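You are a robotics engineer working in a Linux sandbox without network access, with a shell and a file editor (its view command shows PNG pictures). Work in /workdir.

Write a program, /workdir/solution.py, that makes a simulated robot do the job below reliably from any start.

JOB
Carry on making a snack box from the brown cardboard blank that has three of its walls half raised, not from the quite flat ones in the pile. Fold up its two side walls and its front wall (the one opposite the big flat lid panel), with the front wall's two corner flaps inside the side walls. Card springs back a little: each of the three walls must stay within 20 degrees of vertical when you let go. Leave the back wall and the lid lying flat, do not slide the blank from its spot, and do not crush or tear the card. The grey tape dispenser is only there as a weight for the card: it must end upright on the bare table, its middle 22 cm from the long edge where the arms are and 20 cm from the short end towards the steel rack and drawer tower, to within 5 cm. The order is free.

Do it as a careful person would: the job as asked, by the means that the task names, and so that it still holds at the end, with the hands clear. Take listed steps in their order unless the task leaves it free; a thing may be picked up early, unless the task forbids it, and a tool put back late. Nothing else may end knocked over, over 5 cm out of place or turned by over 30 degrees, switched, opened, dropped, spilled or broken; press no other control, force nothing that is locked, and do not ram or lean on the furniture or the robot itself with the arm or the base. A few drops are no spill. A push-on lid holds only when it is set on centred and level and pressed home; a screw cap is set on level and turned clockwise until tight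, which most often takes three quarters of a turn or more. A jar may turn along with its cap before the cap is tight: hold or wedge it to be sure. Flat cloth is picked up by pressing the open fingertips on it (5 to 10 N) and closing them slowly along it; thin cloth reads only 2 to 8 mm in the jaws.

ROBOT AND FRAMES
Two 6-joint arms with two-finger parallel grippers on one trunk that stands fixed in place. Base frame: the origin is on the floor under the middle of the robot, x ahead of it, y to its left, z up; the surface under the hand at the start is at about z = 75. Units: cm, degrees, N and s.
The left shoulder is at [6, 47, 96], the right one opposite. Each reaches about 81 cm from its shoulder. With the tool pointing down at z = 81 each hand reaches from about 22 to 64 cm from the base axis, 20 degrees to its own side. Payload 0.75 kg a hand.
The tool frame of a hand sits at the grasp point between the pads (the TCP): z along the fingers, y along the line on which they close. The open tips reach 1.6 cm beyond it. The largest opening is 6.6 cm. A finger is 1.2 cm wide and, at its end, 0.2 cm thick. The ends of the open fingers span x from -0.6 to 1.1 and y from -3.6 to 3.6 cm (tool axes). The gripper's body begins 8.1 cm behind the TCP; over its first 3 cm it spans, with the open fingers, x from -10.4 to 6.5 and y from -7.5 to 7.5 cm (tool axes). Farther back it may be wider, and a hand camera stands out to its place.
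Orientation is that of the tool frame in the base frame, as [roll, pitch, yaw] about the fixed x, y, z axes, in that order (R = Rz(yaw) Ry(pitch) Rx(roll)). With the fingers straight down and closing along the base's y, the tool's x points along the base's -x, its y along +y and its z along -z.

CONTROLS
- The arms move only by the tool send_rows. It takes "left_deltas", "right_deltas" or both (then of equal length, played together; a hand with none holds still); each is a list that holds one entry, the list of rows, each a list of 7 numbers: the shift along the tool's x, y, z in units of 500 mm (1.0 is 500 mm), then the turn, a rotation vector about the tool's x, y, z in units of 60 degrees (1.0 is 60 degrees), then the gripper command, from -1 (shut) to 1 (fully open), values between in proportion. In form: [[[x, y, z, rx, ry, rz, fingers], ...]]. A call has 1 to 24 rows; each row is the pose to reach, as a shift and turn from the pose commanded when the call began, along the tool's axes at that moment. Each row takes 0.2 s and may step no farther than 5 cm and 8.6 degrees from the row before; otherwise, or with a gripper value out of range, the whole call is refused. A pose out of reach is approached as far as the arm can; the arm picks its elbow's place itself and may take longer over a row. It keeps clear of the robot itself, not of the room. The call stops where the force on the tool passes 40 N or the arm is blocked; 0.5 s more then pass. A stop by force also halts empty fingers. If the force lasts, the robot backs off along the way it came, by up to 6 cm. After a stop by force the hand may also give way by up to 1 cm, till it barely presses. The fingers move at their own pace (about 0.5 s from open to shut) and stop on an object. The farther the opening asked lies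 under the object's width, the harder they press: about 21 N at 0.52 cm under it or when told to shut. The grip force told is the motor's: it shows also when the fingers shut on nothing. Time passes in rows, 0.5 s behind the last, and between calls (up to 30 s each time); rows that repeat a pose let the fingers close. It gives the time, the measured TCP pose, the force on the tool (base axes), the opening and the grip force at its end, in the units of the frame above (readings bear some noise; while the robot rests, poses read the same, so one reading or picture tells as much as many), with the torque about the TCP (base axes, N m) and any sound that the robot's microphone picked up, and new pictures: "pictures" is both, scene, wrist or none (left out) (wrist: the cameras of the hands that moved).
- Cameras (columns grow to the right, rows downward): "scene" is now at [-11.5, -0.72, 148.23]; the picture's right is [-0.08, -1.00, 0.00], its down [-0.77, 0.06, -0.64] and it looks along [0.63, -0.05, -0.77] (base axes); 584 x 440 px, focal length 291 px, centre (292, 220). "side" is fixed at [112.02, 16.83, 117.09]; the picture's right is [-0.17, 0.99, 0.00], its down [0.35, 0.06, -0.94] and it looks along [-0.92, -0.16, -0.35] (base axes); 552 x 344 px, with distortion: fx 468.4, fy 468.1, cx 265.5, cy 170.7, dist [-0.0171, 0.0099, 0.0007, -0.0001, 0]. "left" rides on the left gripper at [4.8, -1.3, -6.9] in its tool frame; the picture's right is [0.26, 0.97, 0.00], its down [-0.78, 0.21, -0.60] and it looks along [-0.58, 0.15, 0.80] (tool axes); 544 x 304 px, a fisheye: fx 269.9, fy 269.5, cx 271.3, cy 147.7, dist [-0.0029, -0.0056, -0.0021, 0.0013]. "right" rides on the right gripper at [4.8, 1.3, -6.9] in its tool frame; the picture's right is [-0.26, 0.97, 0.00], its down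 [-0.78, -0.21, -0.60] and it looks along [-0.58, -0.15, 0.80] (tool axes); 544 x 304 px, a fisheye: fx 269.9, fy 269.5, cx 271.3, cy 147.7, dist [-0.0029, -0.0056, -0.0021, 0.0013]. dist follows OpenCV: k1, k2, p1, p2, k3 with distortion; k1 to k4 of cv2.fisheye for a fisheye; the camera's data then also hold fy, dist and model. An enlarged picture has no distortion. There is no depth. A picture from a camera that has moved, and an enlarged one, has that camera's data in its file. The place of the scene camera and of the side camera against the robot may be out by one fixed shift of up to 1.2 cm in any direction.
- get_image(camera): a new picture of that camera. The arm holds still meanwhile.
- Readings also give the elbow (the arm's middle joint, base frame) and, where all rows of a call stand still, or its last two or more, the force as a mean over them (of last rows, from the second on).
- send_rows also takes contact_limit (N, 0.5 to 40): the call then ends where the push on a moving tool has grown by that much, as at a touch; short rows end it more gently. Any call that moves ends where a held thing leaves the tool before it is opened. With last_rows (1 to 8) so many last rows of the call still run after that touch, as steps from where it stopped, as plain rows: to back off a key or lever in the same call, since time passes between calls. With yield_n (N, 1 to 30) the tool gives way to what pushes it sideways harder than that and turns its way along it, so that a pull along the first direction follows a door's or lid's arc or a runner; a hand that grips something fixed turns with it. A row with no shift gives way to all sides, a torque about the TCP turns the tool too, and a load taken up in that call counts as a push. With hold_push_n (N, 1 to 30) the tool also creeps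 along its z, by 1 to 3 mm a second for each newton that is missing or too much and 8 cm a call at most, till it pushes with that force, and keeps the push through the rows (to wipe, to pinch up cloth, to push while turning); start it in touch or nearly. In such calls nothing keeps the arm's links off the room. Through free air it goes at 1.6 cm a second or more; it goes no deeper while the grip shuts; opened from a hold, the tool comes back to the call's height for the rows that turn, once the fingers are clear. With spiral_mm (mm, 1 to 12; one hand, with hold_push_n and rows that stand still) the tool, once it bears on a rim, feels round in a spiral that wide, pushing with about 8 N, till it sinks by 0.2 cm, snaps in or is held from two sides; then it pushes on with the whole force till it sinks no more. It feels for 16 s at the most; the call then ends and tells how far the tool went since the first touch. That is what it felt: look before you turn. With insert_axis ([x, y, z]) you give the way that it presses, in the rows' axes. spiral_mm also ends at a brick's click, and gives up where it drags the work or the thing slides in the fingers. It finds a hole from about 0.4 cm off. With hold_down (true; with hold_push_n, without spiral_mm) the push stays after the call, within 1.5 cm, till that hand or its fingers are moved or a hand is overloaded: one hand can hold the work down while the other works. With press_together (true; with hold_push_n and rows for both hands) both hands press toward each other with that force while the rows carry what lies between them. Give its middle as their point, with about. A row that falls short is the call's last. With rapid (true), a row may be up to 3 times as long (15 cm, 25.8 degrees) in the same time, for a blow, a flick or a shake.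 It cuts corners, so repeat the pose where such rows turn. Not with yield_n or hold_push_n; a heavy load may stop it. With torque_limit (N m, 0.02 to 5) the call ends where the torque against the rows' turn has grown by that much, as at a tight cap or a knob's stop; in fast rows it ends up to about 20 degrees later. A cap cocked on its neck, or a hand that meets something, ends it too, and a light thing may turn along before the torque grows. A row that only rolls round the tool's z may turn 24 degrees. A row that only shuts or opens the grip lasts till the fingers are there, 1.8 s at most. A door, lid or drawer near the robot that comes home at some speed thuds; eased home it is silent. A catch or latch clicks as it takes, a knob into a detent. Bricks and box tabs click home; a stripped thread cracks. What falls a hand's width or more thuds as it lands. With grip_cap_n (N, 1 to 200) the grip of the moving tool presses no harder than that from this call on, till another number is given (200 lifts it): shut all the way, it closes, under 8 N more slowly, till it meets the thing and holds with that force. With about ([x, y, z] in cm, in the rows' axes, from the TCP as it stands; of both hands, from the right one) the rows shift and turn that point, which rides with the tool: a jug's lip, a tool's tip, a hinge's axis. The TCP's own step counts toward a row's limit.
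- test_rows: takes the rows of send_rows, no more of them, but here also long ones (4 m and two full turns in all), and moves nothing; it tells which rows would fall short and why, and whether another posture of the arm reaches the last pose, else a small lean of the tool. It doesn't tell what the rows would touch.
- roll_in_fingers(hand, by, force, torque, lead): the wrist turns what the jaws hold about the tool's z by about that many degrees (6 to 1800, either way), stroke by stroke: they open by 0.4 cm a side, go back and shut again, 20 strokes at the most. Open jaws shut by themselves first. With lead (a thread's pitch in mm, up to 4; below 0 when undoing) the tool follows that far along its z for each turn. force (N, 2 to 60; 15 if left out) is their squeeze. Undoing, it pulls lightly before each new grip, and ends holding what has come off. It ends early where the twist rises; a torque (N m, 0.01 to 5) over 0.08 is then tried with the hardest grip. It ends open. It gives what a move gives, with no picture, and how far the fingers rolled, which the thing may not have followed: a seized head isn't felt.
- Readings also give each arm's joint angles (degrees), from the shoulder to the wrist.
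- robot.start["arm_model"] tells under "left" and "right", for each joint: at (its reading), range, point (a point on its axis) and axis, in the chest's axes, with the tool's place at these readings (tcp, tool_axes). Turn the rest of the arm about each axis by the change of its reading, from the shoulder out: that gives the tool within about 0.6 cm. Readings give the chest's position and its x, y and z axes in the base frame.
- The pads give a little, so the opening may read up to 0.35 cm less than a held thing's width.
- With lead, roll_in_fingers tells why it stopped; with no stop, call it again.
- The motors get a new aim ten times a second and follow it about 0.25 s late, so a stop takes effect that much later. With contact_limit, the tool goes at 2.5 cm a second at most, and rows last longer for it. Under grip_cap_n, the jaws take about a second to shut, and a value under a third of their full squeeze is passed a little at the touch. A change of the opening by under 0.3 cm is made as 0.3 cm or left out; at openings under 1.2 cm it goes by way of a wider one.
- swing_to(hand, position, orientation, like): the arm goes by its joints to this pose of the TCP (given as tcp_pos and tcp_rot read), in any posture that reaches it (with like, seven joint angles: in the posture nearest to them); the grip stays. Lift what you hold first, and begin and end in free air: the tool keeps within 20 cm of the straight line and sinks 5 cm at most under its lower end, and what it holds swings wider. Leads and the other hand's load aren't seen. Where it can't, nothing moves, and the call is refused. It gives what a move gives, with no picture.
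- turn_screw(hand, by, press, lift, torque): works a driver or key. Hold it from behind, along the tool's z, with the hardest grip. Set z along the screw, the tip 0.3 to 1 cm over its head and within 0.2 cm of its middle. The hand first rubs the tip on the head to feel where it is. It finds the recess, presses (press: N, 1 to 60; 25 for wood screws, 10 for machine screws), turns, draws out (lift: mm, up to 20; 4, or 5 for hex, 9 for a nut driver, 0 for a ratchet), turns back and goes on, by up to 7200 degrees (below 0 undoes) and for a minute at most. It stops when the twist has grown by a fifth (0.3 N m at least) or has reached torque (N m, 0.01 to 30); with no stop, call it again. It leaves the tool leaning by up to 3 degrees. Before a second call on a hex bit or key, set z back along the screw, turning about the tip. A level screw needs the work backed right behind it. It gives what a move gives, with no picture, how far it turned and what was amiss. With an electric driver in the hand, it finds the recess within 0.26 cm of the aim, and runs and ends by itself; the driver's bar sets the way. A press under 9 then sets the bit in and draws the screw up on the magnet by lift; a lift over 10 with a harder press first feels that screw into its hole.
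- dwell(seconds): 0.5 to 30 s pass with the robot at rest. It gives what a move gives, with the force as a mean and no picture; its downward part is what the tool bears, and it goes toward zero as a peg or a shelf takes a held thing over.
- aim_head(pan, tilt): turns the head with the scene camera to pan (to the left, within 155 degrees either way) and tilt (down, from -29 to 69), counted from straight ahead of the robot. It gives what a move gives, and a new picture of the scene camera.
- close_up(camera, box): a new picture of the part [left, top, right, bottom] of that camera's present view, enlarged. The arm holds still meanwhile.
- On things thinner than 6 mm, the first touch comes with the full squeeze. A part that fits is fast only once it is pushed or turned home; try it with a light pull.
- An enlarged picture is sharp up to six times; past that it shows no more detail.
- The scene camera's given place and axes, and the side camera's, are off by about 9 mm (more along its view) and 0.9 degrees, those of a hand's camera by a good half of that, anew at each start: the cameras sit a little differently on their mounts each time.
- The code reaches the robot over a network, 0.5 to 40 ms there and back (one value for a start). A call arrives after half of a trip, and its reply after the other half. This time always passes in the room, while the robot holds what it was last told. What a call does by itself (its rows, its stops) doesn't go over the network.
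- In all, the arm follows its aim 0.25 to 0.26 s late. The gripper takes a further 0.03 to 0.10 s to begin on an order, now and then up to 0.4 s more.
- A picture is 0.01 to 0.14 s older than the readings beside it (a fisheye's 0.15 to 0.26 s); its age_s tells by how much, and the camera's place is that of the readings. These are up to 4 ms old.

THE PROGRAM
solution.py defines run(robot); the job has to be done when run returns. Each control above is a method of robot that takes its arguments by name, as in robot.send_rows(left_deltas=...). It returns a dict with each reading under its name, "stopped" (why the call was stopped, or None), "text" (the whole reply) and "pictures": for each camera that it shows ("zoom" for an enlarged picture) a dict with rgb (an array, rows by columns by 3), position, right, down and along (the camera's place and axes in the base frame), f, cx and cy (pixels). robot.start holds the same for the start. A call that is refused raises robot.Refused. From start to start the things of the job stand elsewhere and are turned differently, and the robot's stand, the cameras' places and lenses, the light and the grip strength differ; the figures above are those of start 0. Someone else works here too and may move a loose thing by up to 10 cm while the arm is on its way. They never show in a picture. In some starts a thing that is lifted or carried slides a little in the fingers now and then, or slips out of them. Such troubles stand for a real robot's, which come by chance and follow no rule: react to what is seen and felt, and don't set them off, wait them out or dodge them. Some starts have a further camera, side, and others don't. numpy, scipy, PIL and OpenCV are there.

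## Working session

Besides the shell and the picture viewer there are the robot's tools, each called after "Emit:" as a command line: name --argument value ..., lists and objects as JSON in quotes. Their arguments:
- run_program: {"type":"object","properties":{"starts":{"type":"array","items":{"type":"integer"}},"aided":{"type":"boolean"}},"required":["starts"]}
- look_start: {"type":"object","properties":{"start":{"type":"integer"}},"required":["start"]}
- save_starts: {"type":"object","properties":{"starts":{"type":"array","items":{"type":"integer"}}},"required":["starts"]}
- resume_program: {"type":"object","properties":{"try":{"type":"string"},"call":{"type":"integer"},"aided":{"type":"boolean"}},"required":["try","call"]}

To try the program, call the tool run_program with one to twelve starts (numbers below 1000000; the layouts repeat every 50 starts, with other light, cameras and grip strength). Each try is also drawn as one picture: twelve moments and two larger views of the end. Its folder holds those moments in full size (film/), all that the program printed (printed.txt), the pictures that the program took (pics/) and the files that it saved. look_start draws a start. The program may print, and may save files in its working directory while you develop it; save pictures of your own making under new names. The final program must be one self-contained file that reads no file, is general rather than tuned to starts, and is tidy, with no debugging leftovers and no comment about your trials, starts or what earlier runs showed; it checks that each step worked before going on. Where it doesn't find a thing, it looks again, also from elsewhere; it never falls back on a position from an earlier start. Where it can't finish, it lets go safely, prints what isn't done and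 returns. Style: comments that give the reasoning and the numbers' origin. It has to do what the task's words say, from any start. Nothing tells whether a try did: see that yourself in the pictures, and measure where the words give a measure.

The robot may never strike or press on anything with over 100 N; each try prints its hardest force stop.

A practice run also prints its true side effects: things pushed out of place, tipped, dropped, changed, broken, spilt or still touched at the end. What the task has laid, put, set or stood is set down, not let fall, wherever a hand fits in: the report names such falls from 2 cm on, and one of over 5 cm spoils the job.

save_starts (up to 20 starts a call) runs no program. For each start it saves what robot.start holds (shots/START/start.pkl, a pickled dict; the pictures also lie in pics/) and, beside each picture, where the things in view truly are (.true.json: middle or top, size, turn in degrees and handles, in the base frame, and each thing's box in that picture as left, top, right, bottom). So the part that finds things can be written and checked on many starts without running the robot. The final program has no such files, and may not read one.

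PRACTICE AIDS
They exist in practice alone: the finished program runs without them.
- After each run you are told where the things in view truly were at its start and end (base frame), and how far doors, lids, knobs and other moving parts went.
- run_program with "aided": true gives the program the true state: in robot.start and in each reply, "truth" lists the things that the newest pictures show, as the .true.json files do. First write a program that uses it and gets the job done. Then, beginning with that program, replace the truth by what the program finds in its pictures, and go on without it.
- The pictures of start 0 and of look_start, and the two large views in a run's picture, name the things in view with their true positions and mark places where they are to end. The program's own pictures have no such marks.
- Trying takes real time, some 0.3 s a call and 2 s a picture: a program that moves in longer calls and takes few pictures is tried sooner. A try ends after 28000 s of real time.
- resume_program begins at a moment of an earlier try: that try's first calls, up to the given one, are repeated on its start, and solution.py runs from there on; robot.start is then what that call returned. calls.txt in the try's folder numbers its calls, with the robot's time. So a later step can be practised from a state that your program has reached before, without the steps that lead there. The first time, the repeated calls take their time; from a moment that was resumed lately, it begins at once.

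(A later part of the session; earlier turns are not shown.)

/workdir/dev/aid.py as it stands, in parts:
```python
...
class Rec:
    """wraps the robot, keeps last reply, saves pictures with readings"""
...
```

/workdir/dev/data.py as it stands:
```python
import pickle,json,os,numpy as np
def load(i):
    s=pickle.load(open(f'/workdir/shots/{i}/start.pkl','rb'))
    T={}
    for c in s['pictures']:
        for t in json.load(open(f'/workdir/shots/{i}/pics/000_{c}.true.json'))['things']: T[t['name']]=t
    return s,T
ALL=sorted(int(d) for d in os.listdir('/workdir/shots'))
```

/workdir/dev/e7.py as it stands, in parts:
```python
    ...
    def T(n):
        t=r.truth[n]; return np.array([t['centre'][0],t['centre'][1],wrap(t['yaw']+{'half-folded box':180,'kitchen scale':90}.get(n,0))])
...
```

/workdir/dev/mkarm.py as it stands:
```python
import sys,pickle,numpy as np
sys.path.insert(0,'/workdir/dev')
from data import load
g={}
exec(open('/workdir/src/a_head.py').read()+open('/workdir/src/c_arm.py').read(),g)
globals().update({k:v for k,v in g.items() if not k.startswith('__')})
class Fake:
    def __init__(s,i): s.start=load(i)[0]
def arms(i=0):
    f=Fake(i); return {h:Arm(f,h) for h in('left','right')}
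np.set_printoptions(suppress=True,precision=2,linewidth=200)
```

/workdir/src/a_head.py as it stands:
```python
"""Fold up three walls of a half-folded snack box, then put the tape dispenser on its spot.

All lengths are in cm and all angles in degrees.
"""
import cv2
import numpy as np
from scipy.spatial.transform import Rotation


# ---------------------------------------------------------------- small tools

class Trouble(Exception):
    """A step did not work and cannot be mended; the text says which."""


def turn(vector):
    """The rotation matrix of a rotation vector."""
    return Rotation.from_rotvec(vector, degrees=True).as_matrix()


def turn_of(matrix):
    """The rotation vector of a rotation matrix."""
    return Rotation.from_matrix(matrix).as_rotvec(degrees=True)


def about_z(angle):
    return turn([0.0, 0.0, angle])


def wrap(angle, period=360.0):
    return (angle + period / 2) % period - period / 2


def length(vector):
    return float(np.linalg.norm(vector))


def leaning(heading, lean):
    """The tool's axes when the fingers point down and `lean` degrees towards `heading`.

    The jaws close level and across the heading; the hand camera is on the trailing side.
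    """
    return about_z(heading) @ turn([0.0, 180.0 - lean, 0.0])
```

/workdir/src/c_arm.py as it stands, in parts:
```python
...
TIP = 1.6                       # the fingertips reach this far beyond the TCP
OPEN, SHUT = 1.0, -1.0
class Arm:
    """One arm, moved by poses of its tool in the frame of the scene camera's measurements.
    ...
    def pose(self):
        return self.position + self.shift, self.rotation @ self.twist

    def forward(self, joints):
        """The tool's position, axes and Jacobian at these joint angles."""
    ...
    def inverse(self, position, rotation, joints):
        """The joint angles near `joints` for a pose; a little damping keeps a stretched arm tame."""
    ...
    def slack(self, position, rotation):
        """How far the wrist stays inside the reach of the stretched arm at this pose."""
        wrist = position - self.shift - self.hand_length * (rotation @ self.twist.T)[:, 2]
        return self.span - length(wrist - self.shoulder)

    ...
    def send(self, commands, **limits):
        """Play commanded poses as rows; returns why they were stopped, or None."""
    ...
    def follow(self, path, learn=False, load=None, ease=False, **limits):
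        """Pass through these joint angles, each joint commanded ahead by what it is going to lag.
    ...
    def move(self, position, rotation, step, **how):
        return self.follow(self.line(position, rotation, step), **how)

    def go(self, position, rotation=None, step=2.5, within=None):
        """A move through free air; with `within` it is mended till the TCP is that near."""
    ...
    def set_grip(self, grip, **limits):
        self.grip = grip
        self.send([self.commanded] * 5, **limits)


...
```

Emit:
run_program --starts '[9,59]' --aided true

```text
start 9: the program ran to its end; ended at 118 s after 61 calls; force stops 8, the hardest at 40 N; side effects: none; picture: runs/013_start9/film.png
truly, at the start (base frame, cm): left wall middle [53.0, 4.9, 77.7], turned to 54.9 degrees (shut 90.0, open 0.0); right wall middle [53.0, -14.9, 77.7], turned to 54.9 degrees (shut 90.0, open 0.0); front wall middle [45.0, -5.0, 77.9], turned to 55.0 degrees (shut 90.0, open 0.0); tape dispenser middle [59.0, -5.0, 78.7], turned 0.0 degrees; packing table's front top [43.0, 7.0, 75.0], turned -90.0 degrees; front right corner flap middle [47.4, -12.8, 79.6], turned to 90.0 degrees (shut 90.0, open 0.0); front left corner flap middle [47.4, 2.8, 79.6], turned to 90.0 degrees (shut 90.0, open 0.0); front right locking tongue middle [49.5, -15.5, 78.6], turned to -0.0 degrees (shut 25.0, open 0.0); front left locking tongue middle [49.5, 5.5, 78.6], turned to -0.0 degrees (shut 25.0, open 0.0); back right locking tongue middle [56.5, -15.5, 78.6], turned to -0.0 degrees (shut 25.0, open 0.0); back left locking tongue middle [56.5, 5.5, 78.6], turned to -0.0 degrees (shut 25.0, open 0.0); half-folded box middle [53.0, -5.0, 75.0], turned -180.0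 degrees; kitchen scale tare button middle [55.7, 19.5, 76.9], slid to -0.0 (shut 0.0, open 0.2); back right corner flap middle [62.3, -15.5, 75.1], turned to 0.1 degrees (shut 90.0, open 0.0); back left corner flap middle [62.3, 5.5, 75.1], turned to 0.1 degrees (shut 90.0, open 0.0); back wall middle [62.5, -5.0, 75.0], turned to 0.0 degrees (shut 90.0, open 0.0)
truly, at the end (base frame, cm): left wall middle [52.2, 8.2, 77.5], turned to 49.0 degrees (shut 90.0, open 0.0); right wall middle [53.2, -11.9, 77.7], turned to 54.4 degrees (shut 90.0, open 0.0); front wall middle [45.9, -2.3, 78.4], turned to 75.6 degrees (shut 90.0, open 0.0); tape dispenser middle [59.7, -3.6, 78.7], turned 6.0 degrees; packing table's front top [43.0, 7.0, 75.0], turned -90.0 degrees; back wall middle [62.2, -1.5, 75.0], turned to 0.0 degrees (shut 90.0, open 0.0); back right locking tongue middle [56.8, -12.3, 78.6], turned to -0.0 degrees (shut 25.0, open 0.0); half-folded box middle [52.7, -2.0, 75.0], turned -177.0 degrees; front right corner flap middle [49.1, -10.0, 79.2], turned to 90.0 degrees (shut 90.0, open 0.0); back right corner flap middle [62.6, -12.0, 75.1], turned to 0.2 degrees (shut 90.0, open 0.0); back left locking tongue middle [55.6, 9.1, 78.4], turned to -0.0 degrees (shut 25.0, open 0.0); front right locking tongue middle [49.8, -12.7, 78.6], turned to -0.0 degrees (shut 25.0, open 0.0); front left corner flap middle [48.3, 5.9, 79.2], turned to 85.7 degrees (shut 90.0, open 0.0); back left corner flap middle [61.5, 9.0, 75.0], turned to 0.0 degrees (shut 90.0, open 0.0); lid panel middle [71.8, -1.0, 75.1], turned to 0.0 degrees (shut 90.0, open 0.0); front left locking tongue middle [48.7, 8.7, 78.4], turned to -0.0 degrees (shut 25.0, open 0.0)
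truly, parts that move: left wall turns from 90 (shut) to 0 (open) degrees: 54.9 at the start, 48.2 to 54.9 on the way, 49 at the end; right wall turns from 90 (shut) to 0 (open) degrees: 54.9 at the start, 54.4 to 54.9 on the way, 54.4 at the end; front wall turns from 90 (shut) to 0 (open) degrees: 55 at the start, 55 to 88.5 on the way, 75.6 at the end; front right corner flap turns from 90 (shut) to 0 (open) degrees: 90 at the start, 90 to 90 on the way, 90 at the end; front left corner flap turns from 90 (shut) to 0 (open) degrees: 90 at the start, 84.8 to 90 on the way, 85.7 at the end; front right locking tongue turns from 25 (shut) to 0 (open) degrees: -0 at the start, -0 to -0 on the way, -0 at the end; front left locking tongue turns from 25 (shut) to 0 (open) degrees: -0 at the start, -0 to -0 on the way, -0 at the end; back right locking tongue turns from 25 (shut) to 0 (open) degrees: -0 at the start, -0 to -0 on the way, -0 at the end
1, -4.7] d [59.3, -3.9, 79.3] 1
  up STOP row 8 ( [58.62 -4.41 83.93] sl 3.2 F 8 fw 79.1 box [53.1, -4.7] d [58.8, -4.3, 81.1] 4
  swing  [59.26 -4.65 84.97] sl 3.1 F 34 fw 76.0 box [53.1, -4.6] d [59.6, -4.5, 82.1] 2
  down STOP row 3 ( [58.99 -4.72 84.24] sl 3.3 F 11 fw 76.0 box [53.1, -4.6] d [59.3, -4.6, 81.4] 3
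  unload  [59.19 -5.22 81.67] sl 4.3 F 5 fw 76.0 box [53.1, -4.6] d [59.6, -4.9, 78.8] 1
  off  [59.86 -5.11 88.46] sl 3.2 F 10 fw 76.0 box [53.1, -4.6] d [59.6, -4.9, 78.7] 0
lean 55
  at  [59.3  -4.77 81.74] sl 4.6 F 24 fw 76.0 box [53.1, -4.6] d [59.6, -4.9, 78.7] 0
   err [0.21 0.14 0.42]
  load  [59.71 -4.49 82.47] sl 4.4 F 14 fw 75.7 box [53.1, -4.4] d [60.0, -4.1, 79.4] 1
  up STOP row 8 ( [59.37 -4.36 83.54] sl 3.7 F 8 fw 75.7 box [53.1, -4.4] d [59.4, -4.2, 80.5] 5
  swing  [59.37 -4.48 83.6 ] sl 3.7 F 15 fw 75.7 box [52.4, -2.9] d [59.5, -4.3, 80.5] 5
  down STOP row 3 ( [59.08 -4.68 82.57] sl 4.0 F 33 fw 75.7 box [52.4, -2.9] d [59.1, -4.5, 79.5] 5
  unload  [59.42 -4.66 81.83] sl 4.6 F 9 fw 75.7 box [52.4, -2.9] d [59.6, -4.3, 78.8] 2
  off  [59.85 -4.28 86.8 ] sl 3.6 F 28 fw 75.7 box [52.4, -2.9] d [59.6, -4.4, 78.7] 0
lean 50
  at  [59.47 -4.38 81.77] sl 4.0 F 22 fw 75.7 box [52.4, -2.9] d [59.6, -4.4, 78.7] 0
   err [0.3  0.04 0.34]
  load  [60.09 -4.1  82.75] sl 3.7 F 18 fw 75.7 box [52.4, -2.6] d [60.2, -3.8, 79.6] 1
  up STOP row 9 ( [59.71 -4.25 84.28] sl 2.8 F 11 fw 75.7 box [52.4, -2.6] d [59.6, -4.2, 81.2] 5
  swing  [59.74 -4.46 84.38] sl 2.8 F 22 fw 75.7 box [52.4, -2.6] d [59.6, -4.4, 81.3] 5
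  down STOP row 3 ( [59.41 -4.21 83.63] sl 3.0 F 32 fw 75.7 box [52.4, -2.6] d [59.3, -4.1, 80.5] 5
  unload  [59.64 -4.25 81.86] sl 3.9 F 14 fw 75.7 box [52.4, -2.6] d [59.7, -4.0, 78.8] 2
  off  [59.73 -4.01 86.83] sl 2.8 F 18 fw 75.7 box [52.4, -2.6] d [59.7, -4.1, 78.7] 0
lean 60
  at  [59.21 -3.93 81.49] sl 5.3 F 19 fw 75.7 box [52.4, -2.6] d [59.7, -4.1, 78.7] 0
   err [0.09 0.21 0.29]
  load  [59.47 -3.67 81.97] sl 5.0 F 11 fw 75.7 box [52.5, -2.0] d [59.9, -3.1, 79.3] 1
  up STOP row 8 ( [59.5  -3.49 83.23] sl 4.1 F 9 fw 75.7 box [52.5, -2.0] d [59.8, -3.2, 80.5] 5
  swing  [59.25 -3.67 82.91] sl 4.2 F 11 fw 75.7 box [52.5, -2.0] d [59.5, -3.4, 80.2] 5
  down STOP row 3 ( [59.12 -3.76 82.29] sl 4.4 F 15 fw 75.7 box [52.5, -2.0] d [59.4, -3.5, 79.6] 5
  unload  [59.25 -3.97 81.42] sl 5.3 F 20 fw 75.6 box [52.7, -2.0] d [59.6, -3.5, 78.8] 2
  off  [59.51 -3.75 85.75] sl 4.5 F 9 fw 75.6 box [52.7, -2.0] d [59.7, -3.6, 78.7] 0

start 59: the program ran to its end; ended at 120 s after 62 calls; force stops 8, the hardest at 40 N; side effects: none; picture: runs/013_start59/film.png
truly, at the start (base frame, cm): left wall middle [53.0, 4.9, 77.7], turned to 54.9 degrees (shut 90.0, open 0.0); right wall middle [53.0, -14.9, 77.7], turned to 54.9 degrees (shut 90.0, open 0.0); front wall middle [45.0, -5.0, 77.9], turned to 55.0 degrees (shut 90.0, open 0.0); tape dispenser middle [59.0, -5.0, 78.7], turned 0.0 degrees; packing table's front top [43.0, 7.0, 75.0], turned -90.0 degrees; front right corner flap middle [47.4, -12.8, 79.6], turned to 90.0 degrees (shut 90.0, open 0.0); front right locking tongue middle [49.5, -15.5, 78.6], turned to -0.0 degrees (shut 25.0, open 0.0); back right locking tongue middle [56.5, -15.5, 78.6], turned to -0.0 degrees (shut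 25.0, open 0.0); front left corner flap middle [47.4, 2.8, 79.6], turned to 90.0 degrees (shut 90.0, open 0.0); front left locking tongue middle [49.5, 5.5, 78.6], turned to -0.0 degrees (shut 25.0, open 0.0); half-folded box middle [53.0, -5.0, 75.0], turned -180.0 degrees; back right corner flap middle [62.3, -15.5, 75.1], turned to 0.1 degrees (shut 90.0, open 0.0); back left locking tongue middle [56.5, 5.5, 78.6], turned to -0.0 degrees (shut 25.0, open 0.0); back wall middle [62.5, -5.0, 75.0], turned to 0.0 degrees (shut 90.0, open 0.0); kitchen scale tare button middle [55.7, 19.5, 76.9], slid to -0.0 (shut 0.0, open 0.2); right lid skirt middle [71.7, -15.5, 75.0], turned to 0.0 degrees (shut 90.0, open 0.0)
truly, at the end (base frame, cm): left wall middle [53.1, 7.9, 77.5], turned to 48.6 degrees (shut 90.0, open 0.0); right wall middle [53.0, -12.2, 77.7], turned to 54.8 degrees (shut 90.0, open 0.0); front wall middle [46.2, -2.3, 78.4], turned to 76.4 degrees (shut 90.0, open 0.0); tape dispenser middle [59.7, -3.5, 78.7], turned 5.0 degrees; packing table's front top [43.0, 7.0, 75.0], turned -90.0 degrees; back wall middle [62.5, -2.3, 75.0], turned to 0.0 degrees (shut 90.0, open 0.0); back right locking tongue middle [56.5, -12.8, 78.6], turned to -0.0 degrees (shut 25.0, open 0.0); half-folded box middle [53.0, -2.3, 75.0], turned 180.0 degrees; back left locking tongue middle [56.6, 8.6, 78.3], turned to -0.0 degrees (shut 25.0, open 0.0); front right corner flap middle [49.0, -10.1, 79.1], turned to 90.0 degrees (shut 90.0, open 0.0); back right corner flap middle [62.3, -12.8, 75.1], turned to 0.2 degrees (shut 90.0, open 0.0); front left corner flap middle [49.1, 5.8, 79.1], turned to 85.2 degrees (shut 90.0, open 0.0); front right locking tongue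 middle [49.5, -12.8, 78.6], turned to -0.0 degrees (shut 25.0, open 0.0); back left corner flap middle [62.4, 8.2, 75.0], turned to 0.0 degrees (shut 90.0, open 0.0); lid panel middle [72.2, -2.4, 75.0], turned to -0.0 degrees (shut 90.0, open 0.0); front left locking tongue middle [49.6, 8.6, 78.3], turned to -0.0 degrees (shut 25.0, open 0.0)
truly, parts that move: left wall turns from 90 (shut) to 0 (open) degrees: 54.9 at the start, 47.9 to 54.9 on the way, 48.6 at the end; right wall turns from 90 (shut) to 0 (open) degrees: 54.9 at the start, 54.8 to 54.9 on the way, 54.8 at the end; front wall turns from 90 (shut) to 0 (open) degrees: 55 at the start, 55 to 89.1 on the way, 76.4 at the end; front right corner flap turns from 90 (shut) to 0 (open) degrees: 90 at the start, 90 to 90 on the way, 90 at the end; front right locking tongue turns from 25 (shut) to 0 (open) degrees: -0 at the start, -0 to -0 on the way, -0 at the end; back right locking tongue turns from 25 (shut) to 0 (open) degrees: -0 at the start, -0 to -0 on the way, -0 at the end; front left corner flap turns from 90 (shut) to 0 (open) degrees: 90 at the start, 84.5 to 90 on the way, 85.2 at the end; front left locking tongue turns from 25 (shut) to 0 (open) degrees: -0 at the start, -0 to -0 on the way, -0 at the end
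 -4.9] d [59.3, -4.9, 78.8] 1
  up STOP row 8 ( [58.9  -5.19 83.6 ] sl 3.5 F 12 fw 80.8 box [53.1, -5.0] d [59.2, -5.1, 80.8] 4
  swing  [59.6  -5.33 84.78] sl 3.3 F 12 fw 79.2 box [53.0, -5.0] d [60.0, -5.2, 81.9] 3
  down STOP row 3 ( [59.46 -4.96 84.55] sl 3.4 F 10 fw 79.2 box [53.0, -5.0] d [59.8, -4.8, 81.7] 3
  unload  [59.06 -5.3  81.69] sl 4.6 F 8 fw 79.2 box [53.0, -5.0] d [59.5, -5.0, 78.9] 2
  off  [59.64 -5.08 88.01] sl 3.5 F 15 fw 79.2 box [53.0, -5.0] d [59.6, -5.1, 78.7] 0
lean 55
  at  [59.22 -4.8  81.63] sl 5.0 F 26 fw 79.2 box [53.0, -5.0] d [59.6, -5.1, 78.7] 0
   err [0.13 0.32 0.31]
  load  [59.33 -3.82 82.8 ] sl 4.6 F 16 fw 79.1 box [53.1, -4.2] d [59.7, -3.4, 79.8] 1
  up STOP row 9 ( [59.19 -3.96 83.99] sl 3.8 F 10 fw 79.1 box [53.1, -4.2] d [59.3, -3.8, 81.0] 5
  swing  [59.41 -3.82 84.76] sl 3.6 F 25 fw 76.5 box [52.9, -3.8] d [59.6, -3.6, 81.7] 4
  down STOP row 4 ( [59.23 -4.04 83.82] sl 3.9 F 29 fw 76.5 box [52.9, -3.8] d [59.4, -3.8, 80.8] 4
  unload  [59.3  -4.7  81.76] sl 4.9 F 27 fw 76.5 box [52.9, -3.8] d [59.6, -4.3, 78.8] 2
  off  [59.69 -4.41 87.38] sl 3.9 F 11 fw 76.5 box [52.9, -3.8] d [59.6, -4.4, 78.7] 0
lean 50
  at  [59.33 -4.16 81.71] sl 3.9 F 27 fw 76.5 box [52.9, -3.8] d [59.6, -4.4, 78.7] 0
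   err [0.16 0.26 0.28]
  load  [59.66 -3.44 82.86] sl 3.7 F 20 fw 76.5 box [52.9, -3.2] d [59.9, -3.1, 79.8] 2
  up STOP row 9 ( [59.33 -3.5  84.84] sl 2.7 F 11 fw 76.5 box [52.9, -3.2] d [59.4, -3.4, 81.7] 5
  swing  [59.5  -3.65 85.24] sl 2.6 F 19 fw 76.5 box [52.9, -3.2] d [59.6, -3.6, 82.1] 4
  down STOP row 4 ( [59.44 -3.88 84.58] sl 2.8 F 34 fw 76.5 box [52.9, -3.2] d [59.5, -3.8, 81.5] 4
  unload  [59.52 -4.22 81.82] sl 3.9 F 12 fw 76.5 box [52.9, -3.2] d [59.7, -3.9, 78.8] 1
  off  [59.76 -4.01 87.07] sl 2.9 F 38 fw 76.5 box [52.9, -3.2] d [59.7, -4.0, 78.7] 0
lean 60
  at  [59.14 -3.83 81.41] sl 5.2 F 25 fw 76.5 box [52.9, -3.2] d [59.7, -4.0, 78.7] 0
   err [0.02 0.21 0.21]
  load  [59.26 -3.21 82.17] sl 5.0 F 9 fw 76.5 box [52.9, -2.5] d [59.8, -2.7, 79.4] 1
  up STOP row 8 ( [59.32 -3.02 83.46] sl 4.1 F 8 fw 76.5 box [52.9, -2.5] d [59.7, -2.7, 80.6] 5
  swing  [59.2  -3.32 83.21] sl 4.1 F 17 fw 76.5 box [52.9, -2.4] d [59.5, -3.0, 80.4] 5
  down STOP row 4 ( [59.09 -3.64 82.32] sl 4.4 F 17 fw 76.5 box [52.9, -2.4] d [59.4, -3.4, 79.5] 5
  unload  [59.22 -3.93 81.5 ] sl 5.2 F 16 fw 76.5 box [53.0, -2.3] d [59.7, -3.5, 78.8] 2
  off  [59.56 -3.62 86.3 ] sl 4.4 F 7 fw 76.4 box [53.0, -2.3] d [59.7, -3.5, 78.7] 0
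```

```bash
cd /workdir; for d in runs/013_start9 runs/013_start59; do head -24 $d/printed.txt | cut -c1-150; done
```

```text
lean 50
  at  [58.57 -4.84 81.51] sl 4.4 F 27 fw 80.3 box [53.0, -5.0] d [59.0, -5.0, 78.7] 0
   err [-0.    0.16  0.08]
  load  [58.82 -4.33 82.18] sl 4.2 F 15 fw 79.1 box [53.1, -4.7] d [59.3, -3.9, 79.3] 1
  up STOP row 8 ( [58.62 -4.41 83.93] sl 3.2 F 8 fw 79.1 box [53.1, -4.7] d [58.8, -4.3, 81.1] 4
  swing  [59.26 -4.65 84.97] sl 3.1 F 34 fw 76.0 box [53.1, -4.6] d [59.6, -4.5, 82.1] 2
  down STOP row 3 ( [58.99 -4.72 84.24] sl 3.3 F 11 fw 76.0 box [53.1, -4.6] d [59.3, -4.6, 81.4] 3
  unload  [59.19 -5.22 81.67] sl 4.3 F 5 fw 76.0 box [53.1, -4.6] d [59.6, -4.9, 78.8] 1
  off  [59.86 -5.11 88.46] sl 3.2 F 10 fw 76.0 box [53.1, -4.6] d [59.6, -4.9, 78.7] 0
lean 55
  at  [59.3  -4.77 81.74] sl 4.6 F 24 fw 76.0 box [53.1, -4.6] d [59.6, -4.9, 78.7] 0
   err [0.21 0.14 0.42]
  load  [59.71 -4.49 82.47] sl 4.4 F 14 fw 75.7 box [53.1, -4.4] d [60.0, -4.1, 79.4] 1
  up STOP row 8 ( [59.37 -4.36 83.54] sl 3.7 F 8 fw 75.7 box [53.1, -4.4] d [59.4, -4.2, 80.5] 5
  swing  [59.37 -4.48 83.6 ] sl 3.7 F 15 fw 75.7 box [52.4, -2.9] d [59.5, -4.3, 80.5] 5
  down STOP row 3 ( [59.08 -4.68 82.57] sl 4.0 F 33 fw 75.7 box [52.4, -2.9] d [59.1, -4.5, 79.5] 5
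  unload  [59.42 -4.66 81.83] sl 4.6 F 9 fw 75.7 box [52.4, -2.9] d [59.6, -4.3, 78.8] 2
  off  [59.85 -4.28 86.8 ] sl 3.6 F 28 fw 75.7 box [52.4, -2.9] d [59.6, -4.4, 78.7] 0
lean 50
  at  [59.47 -4.38 81.77] sl 4.0 F 22 fw 75.7 box [52.4, -2.9] d [59.6, -4.4, 78.7] 0
   err [0.3  0.04 0.34]
  load  [60.09 -4.1  82.75] sl 3.7 F 18 fw 75.7 box [52.4, -2.6] d [60.2, -3.8, 79.6] 1
  up STOP row 9 ( [59.71 -4.25 84.28] sl 2.8 F 11 fw 75.7 box [52.4, -2.6] d [59.6, -4.2, 81.2] 5
  swing  [59.74 -4.46 84.38] sl 2.8 F 22 fw 75.7 box [52.4, -2.6] d [59.6, -4.4, 81.3] 5
lean 50
  at  [58.55 -5.05 81.58] sl 4.5 F 22 fw 81.4 box [53.0, -5.0] d [59.0, -5.0, 78.7] 0
   err [-0.02 -0.05  0.15]
  load  [58.94 -5.22 81.61] sl 4.5 F 15 fw 80.8 box [53.1, -4.9] d [59.3, -4.9, 78.8] 1
  up STOP row 8 ( [58.9  -5.19 83.6 ] sl 3.5 F 12 fw 80.8 box [53.1, -5.0] d [59.2, -5.1, 80.8] 4
  swing  [59.6  -5.33 84.78] sl 3.3 F 12 fw 79.2 box [53.0, -5.0] d [60.0, -5.2, 81.9] 3
  down STOP row 3 ( [59.46 -4.96 84.55] sl 3.4 F 10 fw 79.2 box [53.0, -5.0] d [59.8, -4.8, 81.7] 3
  unload  [59.06 -5.3  81.69] sl 4.6 F 8 fw 79.2 box [53.0, -5.0] d [59.5, -5.0, 78.9] 2
  off  [59.64 -5.08 88.01] sl 3.5 F 15 fw 79.2 box [53.0, -5.0] d [59.6, -5.1, 78.7] 0
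lean 55
  at  [59.22 -4.8  81.63] sl 5.0 F 26 fw 79.2 box [53.0, -5.0] d [59.6, -5.1, 78.7] 0
   err [0.13 0.32 0.31]
  load  [59.33 -3.82 82.8 ] sl 4.6 F 16 fw 79.1 box [53.1, -4.2] d [59.7, -3.4, 79.8] 1
  up STOP row 9 ( [59.19 -3.96 83.99] sl 3.8 F 10 fw 79.1 box [53.1, -4.2] d [59.3, -3.8, 81.0] 5
  swing  [59.41 -3.82 84.76] sl 3.6 F 25 fw 76.5 box [52.9, -3.8] d [59.6, -3.6, 81.7] 4
  down STOP row 4 ( [59.23 -4.04 83.82] sl 3.9 F 29 fw 76.5 box [52.9, -3.8] d [59.4, -3.8, 80.8] 4
  unload  [59.3  -4.7  81.76] sl 4.9 F 27 fw 76.5 box [52.9, -3.8] d [59.6, -4.3, 78.8] 2
  off  [59.69 -4.41 87.38] sl 3.9 F 11 fw 76.5 box [52.9, -3.8] d [59.6, -4.4, 78.7] 0
lean 50
  at  [59.33 -4.16 81.71] sl 3.9 F 27 fw 76.5 box [52.9, -3.8] d [59.6, -4.4, 78.7] 0
   err [0.16 0.26 0.28]
  load  [59.66 -3.44 82.86] sl 3.7 F 20 fw 76.5 box [52.9, -3.2] d [59.9, -3.1, 79.8] 2
  up STOP row 9 ( [59.33 -3.5  84.84] sl 2.7 F 11 fw 76.5 box [52.9, -3.2] d [59.4, -3.4, 81.7] 5
  swing  [59.5  -3.65 85.24] sl 2.6 F 19 fw 76.5 box [52.9, -3.2] d [59.6, -3.6, 82.1] 4
```

```bash
cd /workdir; python3 - <<'E'
import sys; sys.path.insert(0,'/workdir/dev')
from mkarm import *
A=arms(9); a=A['right']
L=pickle.load(open('runs/013_start9/log.pkl','rb'))
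for l in L[8:32]:
    p,R,J=a.forward(l['got']); Jw=np.degrees(J[:3])/100+np.cross(J[3:].T,-a.hand_length*R[:,2]/100).T
    print('t%.1f'%l['t'],'ld',round(l['load'],1),'tau',(Jw.T@l['force'])[1:3],'before',l['before'][1:3],'got',l['got'][1:3],'aim',l['aim'][1:3],'cmd',l['cmd'][1:3],'way',l['way'][1:3].astype(int),'n',l['n'],'STOP' if l['stopped'] else '')
print([l['stopped'] for l in L if l['stopped']][:2])
E
```

```text
t19.4 ld 0.0 tau [-3.14  1.5 ] before [40.61 69.45] got [54.26 54.49] aim [53.88 54.79] cmd [54.46 53.71] way [ 1 -1] n 7 
t21.1 ld 0.0 tau [-1.97 -1.82] before [54.26 54.49] got [55.78 56.45] aim [56.21 55.24] cmd [56.51 55.54] way [1 1] n 5 
t23.1 ld 0.0 tau [-3.05  1.43] before [55.78 56.45] got [58.89 54.86] aim [58.81 55.13] cmd [59.41 53.42] way [ 1 -1] n 6 
t26.3 ld 1.0 tau [5.34 3.96] before [58.92 54.89] got [58.86 54.13] aim [58.92 54.89] cmd [56.59 52.38] way [ 0 -1] n 3 
t28.3 ld 1.0 tau [ 0.51 -0.49] before [58.86 54.13] got [58.76 48.74] aim [53.85 47.89] cmd [51.5  46.13] way [0 0] n 10 STOP
t32.9 ld 1.0 tau [7.37 0.6 ] before [58.76 48.74] got [58.65 47.86] aim [58.76 48.74] cmd [56.42 47.01] way [0 0] n 19 
t33.8 ld 1.0 tau [0.36 1.23] before [58.65 47.86] got [58.59 49.08] aim [57.92 53.89] cmd [54.13 52.94] way [-1  1] n 9 STOP
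t35.7 ld 1.0 tau [ 1.94 -0.6 ] before [58.59 49.08] got [58.71 53.82] aim [58.92 55.19] cmd [58.05 54.25] way [1 1] n 6 
t37.2 ld 0.0 tau [-0.08  0.55] before [58.71 53.82] got [59.23 54.34] aim [58.92 55.19] cmd [59.53 54.63] way [1 1] n 4 
t41.4 ld 0.0 tau [4.15 2.69] before [59.22 54.38] got [55.18 48.42] aim [54.22 49.38] cmd [53.74 48.25] way [0 0] n 7 
t42.9 ld 0.0 tau [ 4.1  -0.88] before [55.18 48.42] got [41.12 71.27] aim [41.41 71.72] cmd [39.85 71.17] way [-1  1] n 4 
t45.0 ld 0.0 tau [-2.74  2.02] before [41.12 71.27] got [53.39 57.15] aim [53.99 57.62] cmd [54.79 56.22] way [ 1 -1] n 7 
t47.1 ld 0.0 tau [-2.83 -1.17] before [53.39 57.15] got [56.61 57.38] aim [56.51 57.73] cmd [57.73 57.82] way [1 1] n 7 
t49.2 ld 0.0 tau [-2.89  1.32] before [56.61 57.38] got [59.52 56.23] aim [59.29 57.3 ] cmd [60.43 56.48] way [ 1 -1] n 7 
t52.5 ld 1.0 tau [5.16 3.8 ] before [59.56 56.18] got [59.5  55.29] aim [59.56 56.18] cmd [57.75 54.55] way [ 0 -1] n 3 
t54.4 ld 1.0 tau [ 0.37 -0.62] before [59.5  55.29] got [59.33 51.37] aim [54.56 49.18] cmd [52.73 48.3 ] way [0 0] n 10 STOP
t58.9 ld 1.0 tau [5.88 1.84] before [59.33 51.37] got [59.22 51.46] aim [59.33 51.37] cmd [57.52 50.53] way [0 0] n 19 
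t60.0 ld 1.0 tau [0.06 3.56] before [59.22 51.46] got [59.33 52.95] aim [58.56 55.18] cmd [55.29 55.11] way [-1  1] n 7 STOP
t61.9 ld 1.0 tau [ 0.75 -0.58] before [59.33 52.95] got [59.4  55.51] aim [59.56 56.48] cmd [59.22 56.42] way [1 1] n 6 
t63.4 ld 0.0 tau [-3.96 -1.42] before [59.4  55.51] got [59.53 56.02] aim [59.56 56.48] cmd [60.71 56.82] way [1 1] n 4 
t67.2 ld 0.0 tau [ 4.33 -0.58] before [59.96 56.1 ] got [56.63 50.75] aim [54.97 51.1 ] cmd [55.03 50.86] way [0 0] n 7 
t68.9 ld 0.0 tau [ 5.18 -1.14] before [56.63 50.75] got [41.82 68.14] aim [41.59 68.33] cmd [40.57 68.66] way [-1  1] n 5 
t71.0 ld 0.0 tau [-3.55  1.34] before [41.82 68.14] got [54.11 53.42] aim [54.53 53.5 ] cmd [55.52 52.81] way [ 1 -1] n 7 
t72.9 ld 0.0 tau [-2.21 -0.82] before [54.11 53.42] got [56.89 54.22] aim [56.84 53.97] cmd [58.12 54.49] way [1 1] n 6 
['stopped in row 8 (right hand): the force on the tool passed its limit at 40 N (the readings are from after the stop); the commanded pose is now the measured one', 'stopped in row 3 (right hand): the force on the tool passed its limit at 40 N (the readings are from after the stop); the commanded pose is now the measured one']
```

```bash
cd /workdir; cat > dev/e8.py <<'E'
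LOG=[]
TABLE=75.0
UP=np.array([0,0,1.0])
def place(pose,pts): return np.asarray(pts,float)@about_z(pose[2]).T+[pose[0],pose[1],TABLE]
def way(a): return about_z(a)[:,0]
def run(robot):
    r=Rec(robot); a=Arm(r,'right'); L=Arm(r,'left'); L.go([30,38,100],leaning(0,0),step=3.5)
    t=r.truth['tape dispenser']; D=np.array([*t['centre'][:2],t['yaw']]); R=leaning(D[2],48); p=place(D,[0.8,0,5.4])-TIP*R[:,2]
    a.go(p-6*way(0)+10*UP,R); a.go(p+5*UP,R,step=1.5); a.go(p+2.5*UP,R,step=0.7); a.move(p,R,0.5); a.set_grip(SHUT)
    print('slack',a.slack(*a.pose()))
    def tau():
        F=np.array(r.last['right_force']); J=a.forward(a.joints)[2]
        Jw=np.degrees(J[:3])/100+np.cross(J[3:].T,-a.hand_length*a.rotation[:,2]/100).T
        return (Jw.T@F)[1:3]
    q=a.joints; a.way[1:3]=0,-1; a.follow([q]*3,load=1)
    c=a.inverse(*a.commanded,a.joints)
    for k in range(12):
        c=c+np.array([0,-0.6,-0.35,0,0.4,0]); cm=a.forward(c)[:2]
        s=a.send([cm]*2); print('c-m',(c-a.joints)[1:3],'q',a.joints[1:3],'tau',tau(),'F %.0f'%length(r.last['right_force']),r.truth['tape dispenser']['centre'][2],'STOP' if s else '')
        if s: break
E
cat src/a_head.py src/c_arm.py dev/aid.py dev/e8.py > solution.py; python3 - <<'E'
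import sys; sys.path.insert(0,'dev')
from data import *
import collections
d=collections.defaultdict(list)
for i in range(50):
    s,T=load(i); b=T['half-folded box']; k=T.get('kitchen scale')
    c=b.get('centre') or b.get('middle')
    d[(round(c[0]),round(c[1]))].append((i,round(k['centre'][0]-c[0],1),round(k['centre'][1]-c[1])) if k else i)
for k in sorted(d): print(k,d[k])
E
```

```text
(48, -15) [(5, 1.1, 30), (8, 16.0, 39), 11, (15, 5.9, 30), (27, 6.6, 30), (29, 1.7, 30), (47, 4.8, 30), 48, 49]
(48, -10) [(2, 1.3, 30), (6, 12.1, 30), 7, 10, 14, 17, (18, 5.6, 30), (23, 3.2, 30), (25, 0.3, 30), (28, 5.8, 30), 30, (31, 5.5, 30), 33, 34, (36, 8.2, 30), 37, (39, 16.0, 36), 40, (41, 5.2, 30), (42, 7.6, 30), (45, 7.3, 30)]
(48, -5) [(0, 7.2, 30), 1, 3, (4, 4.0, 30), (12, 9.8, 30), (13, 16.0, 37), (19, 5.8, 30), (21, 6.4, 30), (22, 7.4, 30), 26, (38, 3.7, 30), 43, 44]
(53, -15) [(16, 2.7, 30), (20, 8.0, 30), 46]
(53, -10) [32, (35, 10.9, 30)]
(53, -5) [9, (24, 2.9, 30)]
```

Emit:
run_program --starts '[0,16]' --aided true

```text
start 0: the program ran to its end; ended at 20 s after 13 calls; force stops 1, the hardest at 40 N; side effects: tape dispenser is still touched; tape dispenser does not stay where it was left; picture: runs/014_start0/film.png
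truly, at the start (base frame, cm): left wall middle [48.0, 4.9, 77.7], turned to 55.2 degrees (shut 90.0, open 0.0); right wall middle [48.0, -14.9, 77.7], turned to 54.9 degrees (shut 90.0, open 0.0); front wall middle [40.0, -5.0, 77.9], turned to 55.2 degrees (shut 90.0, open 0.0); tape dispenser middle [54.0, -5.0, 78.7], turned 0.0 degrees; packing table's front top [38.0, 7.0, 75.0], turned -90.0 degrees; front right corner flap middle [42.4, -12.8, 79.6], turned to 90.0 degrees (shut 90.0, open 0.0); front right locking tongue middle [44.5, -15.5, 78.6], turned to -0.0 degrees (shut 25.0, open 0.0); front left locking tongue middle [44.5, 5.5, 78.7], turned to -0.0 degrees (shut 25.0, open 0.0); front left corner flap middle [42.4, 2.8, 79.6], turned to 90.0 degrees (shut 90.0, open 0.0); back right locking tongue middle [51.5, -15.5, 78.6], turned to -0.0 degrees (shut 25.0, open 0.0); kitchen scale tare button middle [46.6, 19.5, 76.9], slid to -0.0 (shut 0.0, open 0.2); back left locking tongue middle [51.5, 5.5, 78.7], turned to -0.0 degrees (shut 25.0, open 0.0); half-folded box middle [48.0, -5.0, 75.0], turned 180.0 degrees; back right corner flap middle [57.3, -15.5, 75.3], turned to 4.7 degrees (shut 90.0, open 0.0); kitchen scale middle [55.2, 25.0, 75.9], turned -90.0 degrees; back left corner flap middle [57.3, 5.5, 75.0], turned to 0.0 degrees (shut 90.0, open 0.0)
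truly, at the end (base frame, cm): left wall middle [48.0, 5.0, 77.7], turned to 55.0 degrees (shut 90.0, open 0.0); right wall middle [48.0, -14.8, 77.7], turned to 54.9 degrees (shut 90.0, open 0.0); front wall middle [40.0, -4.9, 77.9], turned to 55.2 degrees (shut 90.0, open 0.0); tape dispenser middle [54.8, -4.1, 80.7], turned -2.0 degrees; packing table's front top [38.0, 7.0, 75.0], turned -90.0 degrees; back wall middle [57.5, -4.9, 75.0], turned to -0.0 degrees (shut 90.0, open 0.0); half-folded box middle [48.0, -4.9, 75.0], turned 180.0 degrees; back left locking tongue middle [51.5, 5.6, 78.7], turned to -0.0 degrees (shut 25.0, open 0.0); back right locking tongue middle [51.5, -15.5, 78.6], turned to -0.0 degrees (shut 25.0, open 0.0); back left corner flap middle [57.4, 5.6, 75.1], turned to 0.0 degrees (shut 90.0, open 0.0); back right corner flap middle [57.3, -15.4, 75.3], turned to 4.3 degrees (shut 90.0, open 0.0); front left corner flap middle [42.4, 2.9, 79.6], turned to 90.0 degrees (shut 90.0, open 0.0); front left locking tongue middle [44.5, 5.6, 78.7], turned to -0.0 degrees (shut 25.0, open 0.0); lid panel middle [67.2, -5.0, 75.1], turned to 0.1 degrees (shut 90.0, open 0.0); front right corner flap middle [42.4, -12.7, 79.6], turned to 90.0 degrees (shut 90.0, open 0.0); front right locking tongue middle [44.5, -15.4, 78.6], turned to -0.0 degrees (shut 25.0, open 0.0)
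truly, parts that move: left wall turns from 90 (shut) to 0 (open) degrees: 55.2 at the start, 55 to 55.2 on the way, 55 at the end; right wall turns from 90 (shut) to 0 (open) degrees: 54.9 at the start, 54.9 to 54.9 on the way, 54.9 at the end; front wall turns from 90 (shut) to 0 (open) degrees: 55.2 at the start, 55.2 to 55.2 on the way, 55.2 at the end; front right corner flap turns from 90 (shut) to 0 (open) degrees: 90 at the start, 90 to 90 on the way, 90 at the end; front right locking tongue turns from 25 (shut) to 0 (open) degrees: -0 at the start, -0 to -0 on the way, -0 at the end; front left locking tongue turns from 25 (shut) to 0 (open) degrees: -0 at the start, -0 to -0 on the way, -0 at the end; front left corner flap turns from 90 (shut) to 0 (open) degrees: 90 at the start, 90 to 90 on the way, 90 at the end; back right locking tongue turns from 25 (shut) to 0 (open) degrees: -0 at the start, -0 to -0 on the way, -0 at the end
slack 7.190629188938722
c-m [-2.93 -1.15] q [52.14 66.63] tau [6.86 2.32] F 15 79.3 
c-m [-3.37 -1.47] q [51.99 66.61] tau [8.58 4.16] F 16 79.5 
c-m [-3.94 -1.6 ] q [51.95 66.39] tau [10.17  3.91] F 21 79.6 
c-m [-4.55 -0.79] q [51.97 65.23] tau [10.92  3.43] F 25 80.3 
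c-m [-5.08 -1.18] q [51.89 65.27] tau [12.33  3.35] F 30 80.4 
c-m [-5.72 -0.92] q [51.93 64.66] tau [1.13 2.61] F 15 80.7 STOP

start 16: the program ran to its end; ended at 22 s after 15 calls; force stops 1, the hardest at 40 N; side effects: tape dispenser is still touched; tape dispenser does not stay where it was left; picture: runs/014_start16/film.png
truly, at the start (base frame, cm): left wall middle [53.0, -5.1, 77.7], turned to 54.9 degrees (shut 90.0, open 0.0); right wall middle [53.0, -24.9, 77.7], turned to 54.8 degrees (shut 90.0, open 0.0); front wall middle [45.0, -15.0, 77.9], turned to 54.8 degrees (shut 90.0, open 0.0); tape dispenser middle [59.0, -15.0, 78.7], turned 0.0 degrees; packing table's front top [43.0, -3.0, 75.0], turned -90.0 degrees; kitchen scale tare button middle [47.1, 9.5, 76.9], slid to -0.0 (shut 0.0, open 0.2); front right corner flap middle [47.4, -22.8, 79.6], turned to 90.0 degrees (shut 90.0, open 0.0); front left corner flap middle [47.4, -7.2, 79.6], turned to 90.0 degrees (shut 90.0, open 0.0); front left locking tongue middle [49.5, -4.5, 78.6], turned to -0.0 degrees (shut 25.0, open 0.0); front right locking tongue middle [49.5, -25.6, 78.6], turned to -0.0 degrees (shut 25.0, open 0.0); back right locking tongue middle [56.5, -25.6, 78.6], turned to -0.0 degrees (shut 25.0, open 0.0); back left locking tongue middle [56.5, -4.5, 78.6], turned to -0.0 degrees (shut 25.0, open 0.0); kitchen scale middle [55.7, 15.0, 75.9], turned -90.0 degrees; half-folded box middle [53.0, -15.0, 75.0], turned 180.0 degrees; back right corner flap middle [62.3, -25.5, 75.1], turned to 0.1 degrees (shut 90.0, open 0.0); back left corner flap middle [62.3, -4.5, 75.0], turned to 0.0 degrees (shut 90.0, open 0.0)
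truly, at the end (base frame, cm): left wall middle [53.0, -5.1, 77.7], turned to 54.9 degrees (shut 90.0, open 0.0); right wall middle [53.0, -24.9, 77.7], turned to 54.8 degrees (shut 90.0, open 0.0); front wall middle [45.0, -15.0, 77.9], turned to 54.8 degrees (shut 90.0, open 0.0); tape dispenser middle [60.5, -14.3, 81.4], turned -4.0 degrees; packing table's front top [43.0, -3.0, 75.0], turned -90.0 degrees; back wall middle [62.5, -15.0, 75.1], turned to 0.2 degrees (shut 90.0, open 0.0); half-folded box middle [53.0, -15.0, 75.0], turned 180.0 degrees; back left locking tongue middle [56.5, -4.5, 78.6], turned to -0.0 degrees (shut 25.0, open 0.0); back right locking tongue middle [56.5, -25.6, 78.6], turned to -0.0 degrees (shut 25.0, open 0.0); back left corner flap middle [62.3, -4.5, 75.1], turned to 0.0 degrees (shut 90.0, open 0.0); back right corner flap middle [62.3, -25.5, 75.1], turned to 0.0 degrees (shut 90.0, open 0.0); lid panel middle [72.1, -15.0, 75.1], turned to -0.2 degrees (shut 90.0, open 0.0); front left corner flap middle [47.4, -7.2, 79.6], turned to 90.0 degrees (shut 90.0, open 0.0); front left locking tongue middle [49.5, -4.5, 78.6], turned to -0.0 degrees (shut 25.0, open 0.0); front right corner flap middle [47.4, -22.8, 79.6], turned to 90.0 degrees (shut 90.0, open 0.0); front right locking tongue middle [49.5, -25.5, 78.6], turned to -0.0 degrees (shut 25.0, open 0.0)
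truly, parts that move: left wall turns from 90 (shut) to 0 (open) degrees: 54.9 at the start, 54.9 to 54.9 on the way, 54.9 at the end; right wall turns from 90 (shut) to 0 (open) degrees: 54.8 at the start, 54.8 to 54.8 on the way, 54.8 at the end; front wall turns from 90 (shut) to 0 (open) degrees: 54.8 at the start, 54.8 to 54.8 on the way, 54.8 at the end; kitchen scale tare button slides from 0 (shut) to 2 (open) mm: -0 at the start, -0 to -0 on the way, -0 at the end; front right corner flap turns from 90 (shut) to 0 (open) degrees: 90 at the start, 90 to 90 on the way, 90 at the end; front left corner flap turns from 90 (shut) to 0 (open) degrees: 90 at the start, 90 to 90 on the way, 90 at the end; front left locking tongue turns from 25 (shut) to 0 (open) degrees: -0 at the start, -0 to -0 on the way, -0 at the end; front right locking tongue turns from 25 (shut) to 0 (open) degrees: -0 at the start, -0 to -0 on the way, -0 at the end
slack 10.852704229100091
c-m [-2.99 -1.38] q [45.44 79.82] tau [6.81 3.38] F 14 79.5 
c-m [-3.45 -1.29] q [45.3  79.38] tau [7.87 3.01] F 17 79.9 
c-m [-4.11 -1.34] q [45.36 79.08] tau [9.04 2.82] F 20 80.1 
c-m [-4.61 -1.45] q [45.26 78.84] tau [11.18  3.22] F 26 80.3 
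c-m [-5.22 -1.52] q [45.27 78.56] tau [13.24  3.6 ] F 32 80.5 
c-m [-5.76 -1.58] q [45.21 78.27] tau [14.33  3.01] F 37 80.8 
c-m [-6.29 -1.43] q [45.14 77.77] tau [15.65  3.94] F 38 81.0 
c-m [-6.91 -1.3 ] q [45.16 77.29] tau [1.39 0.36] F 3 81.4 STOP
```

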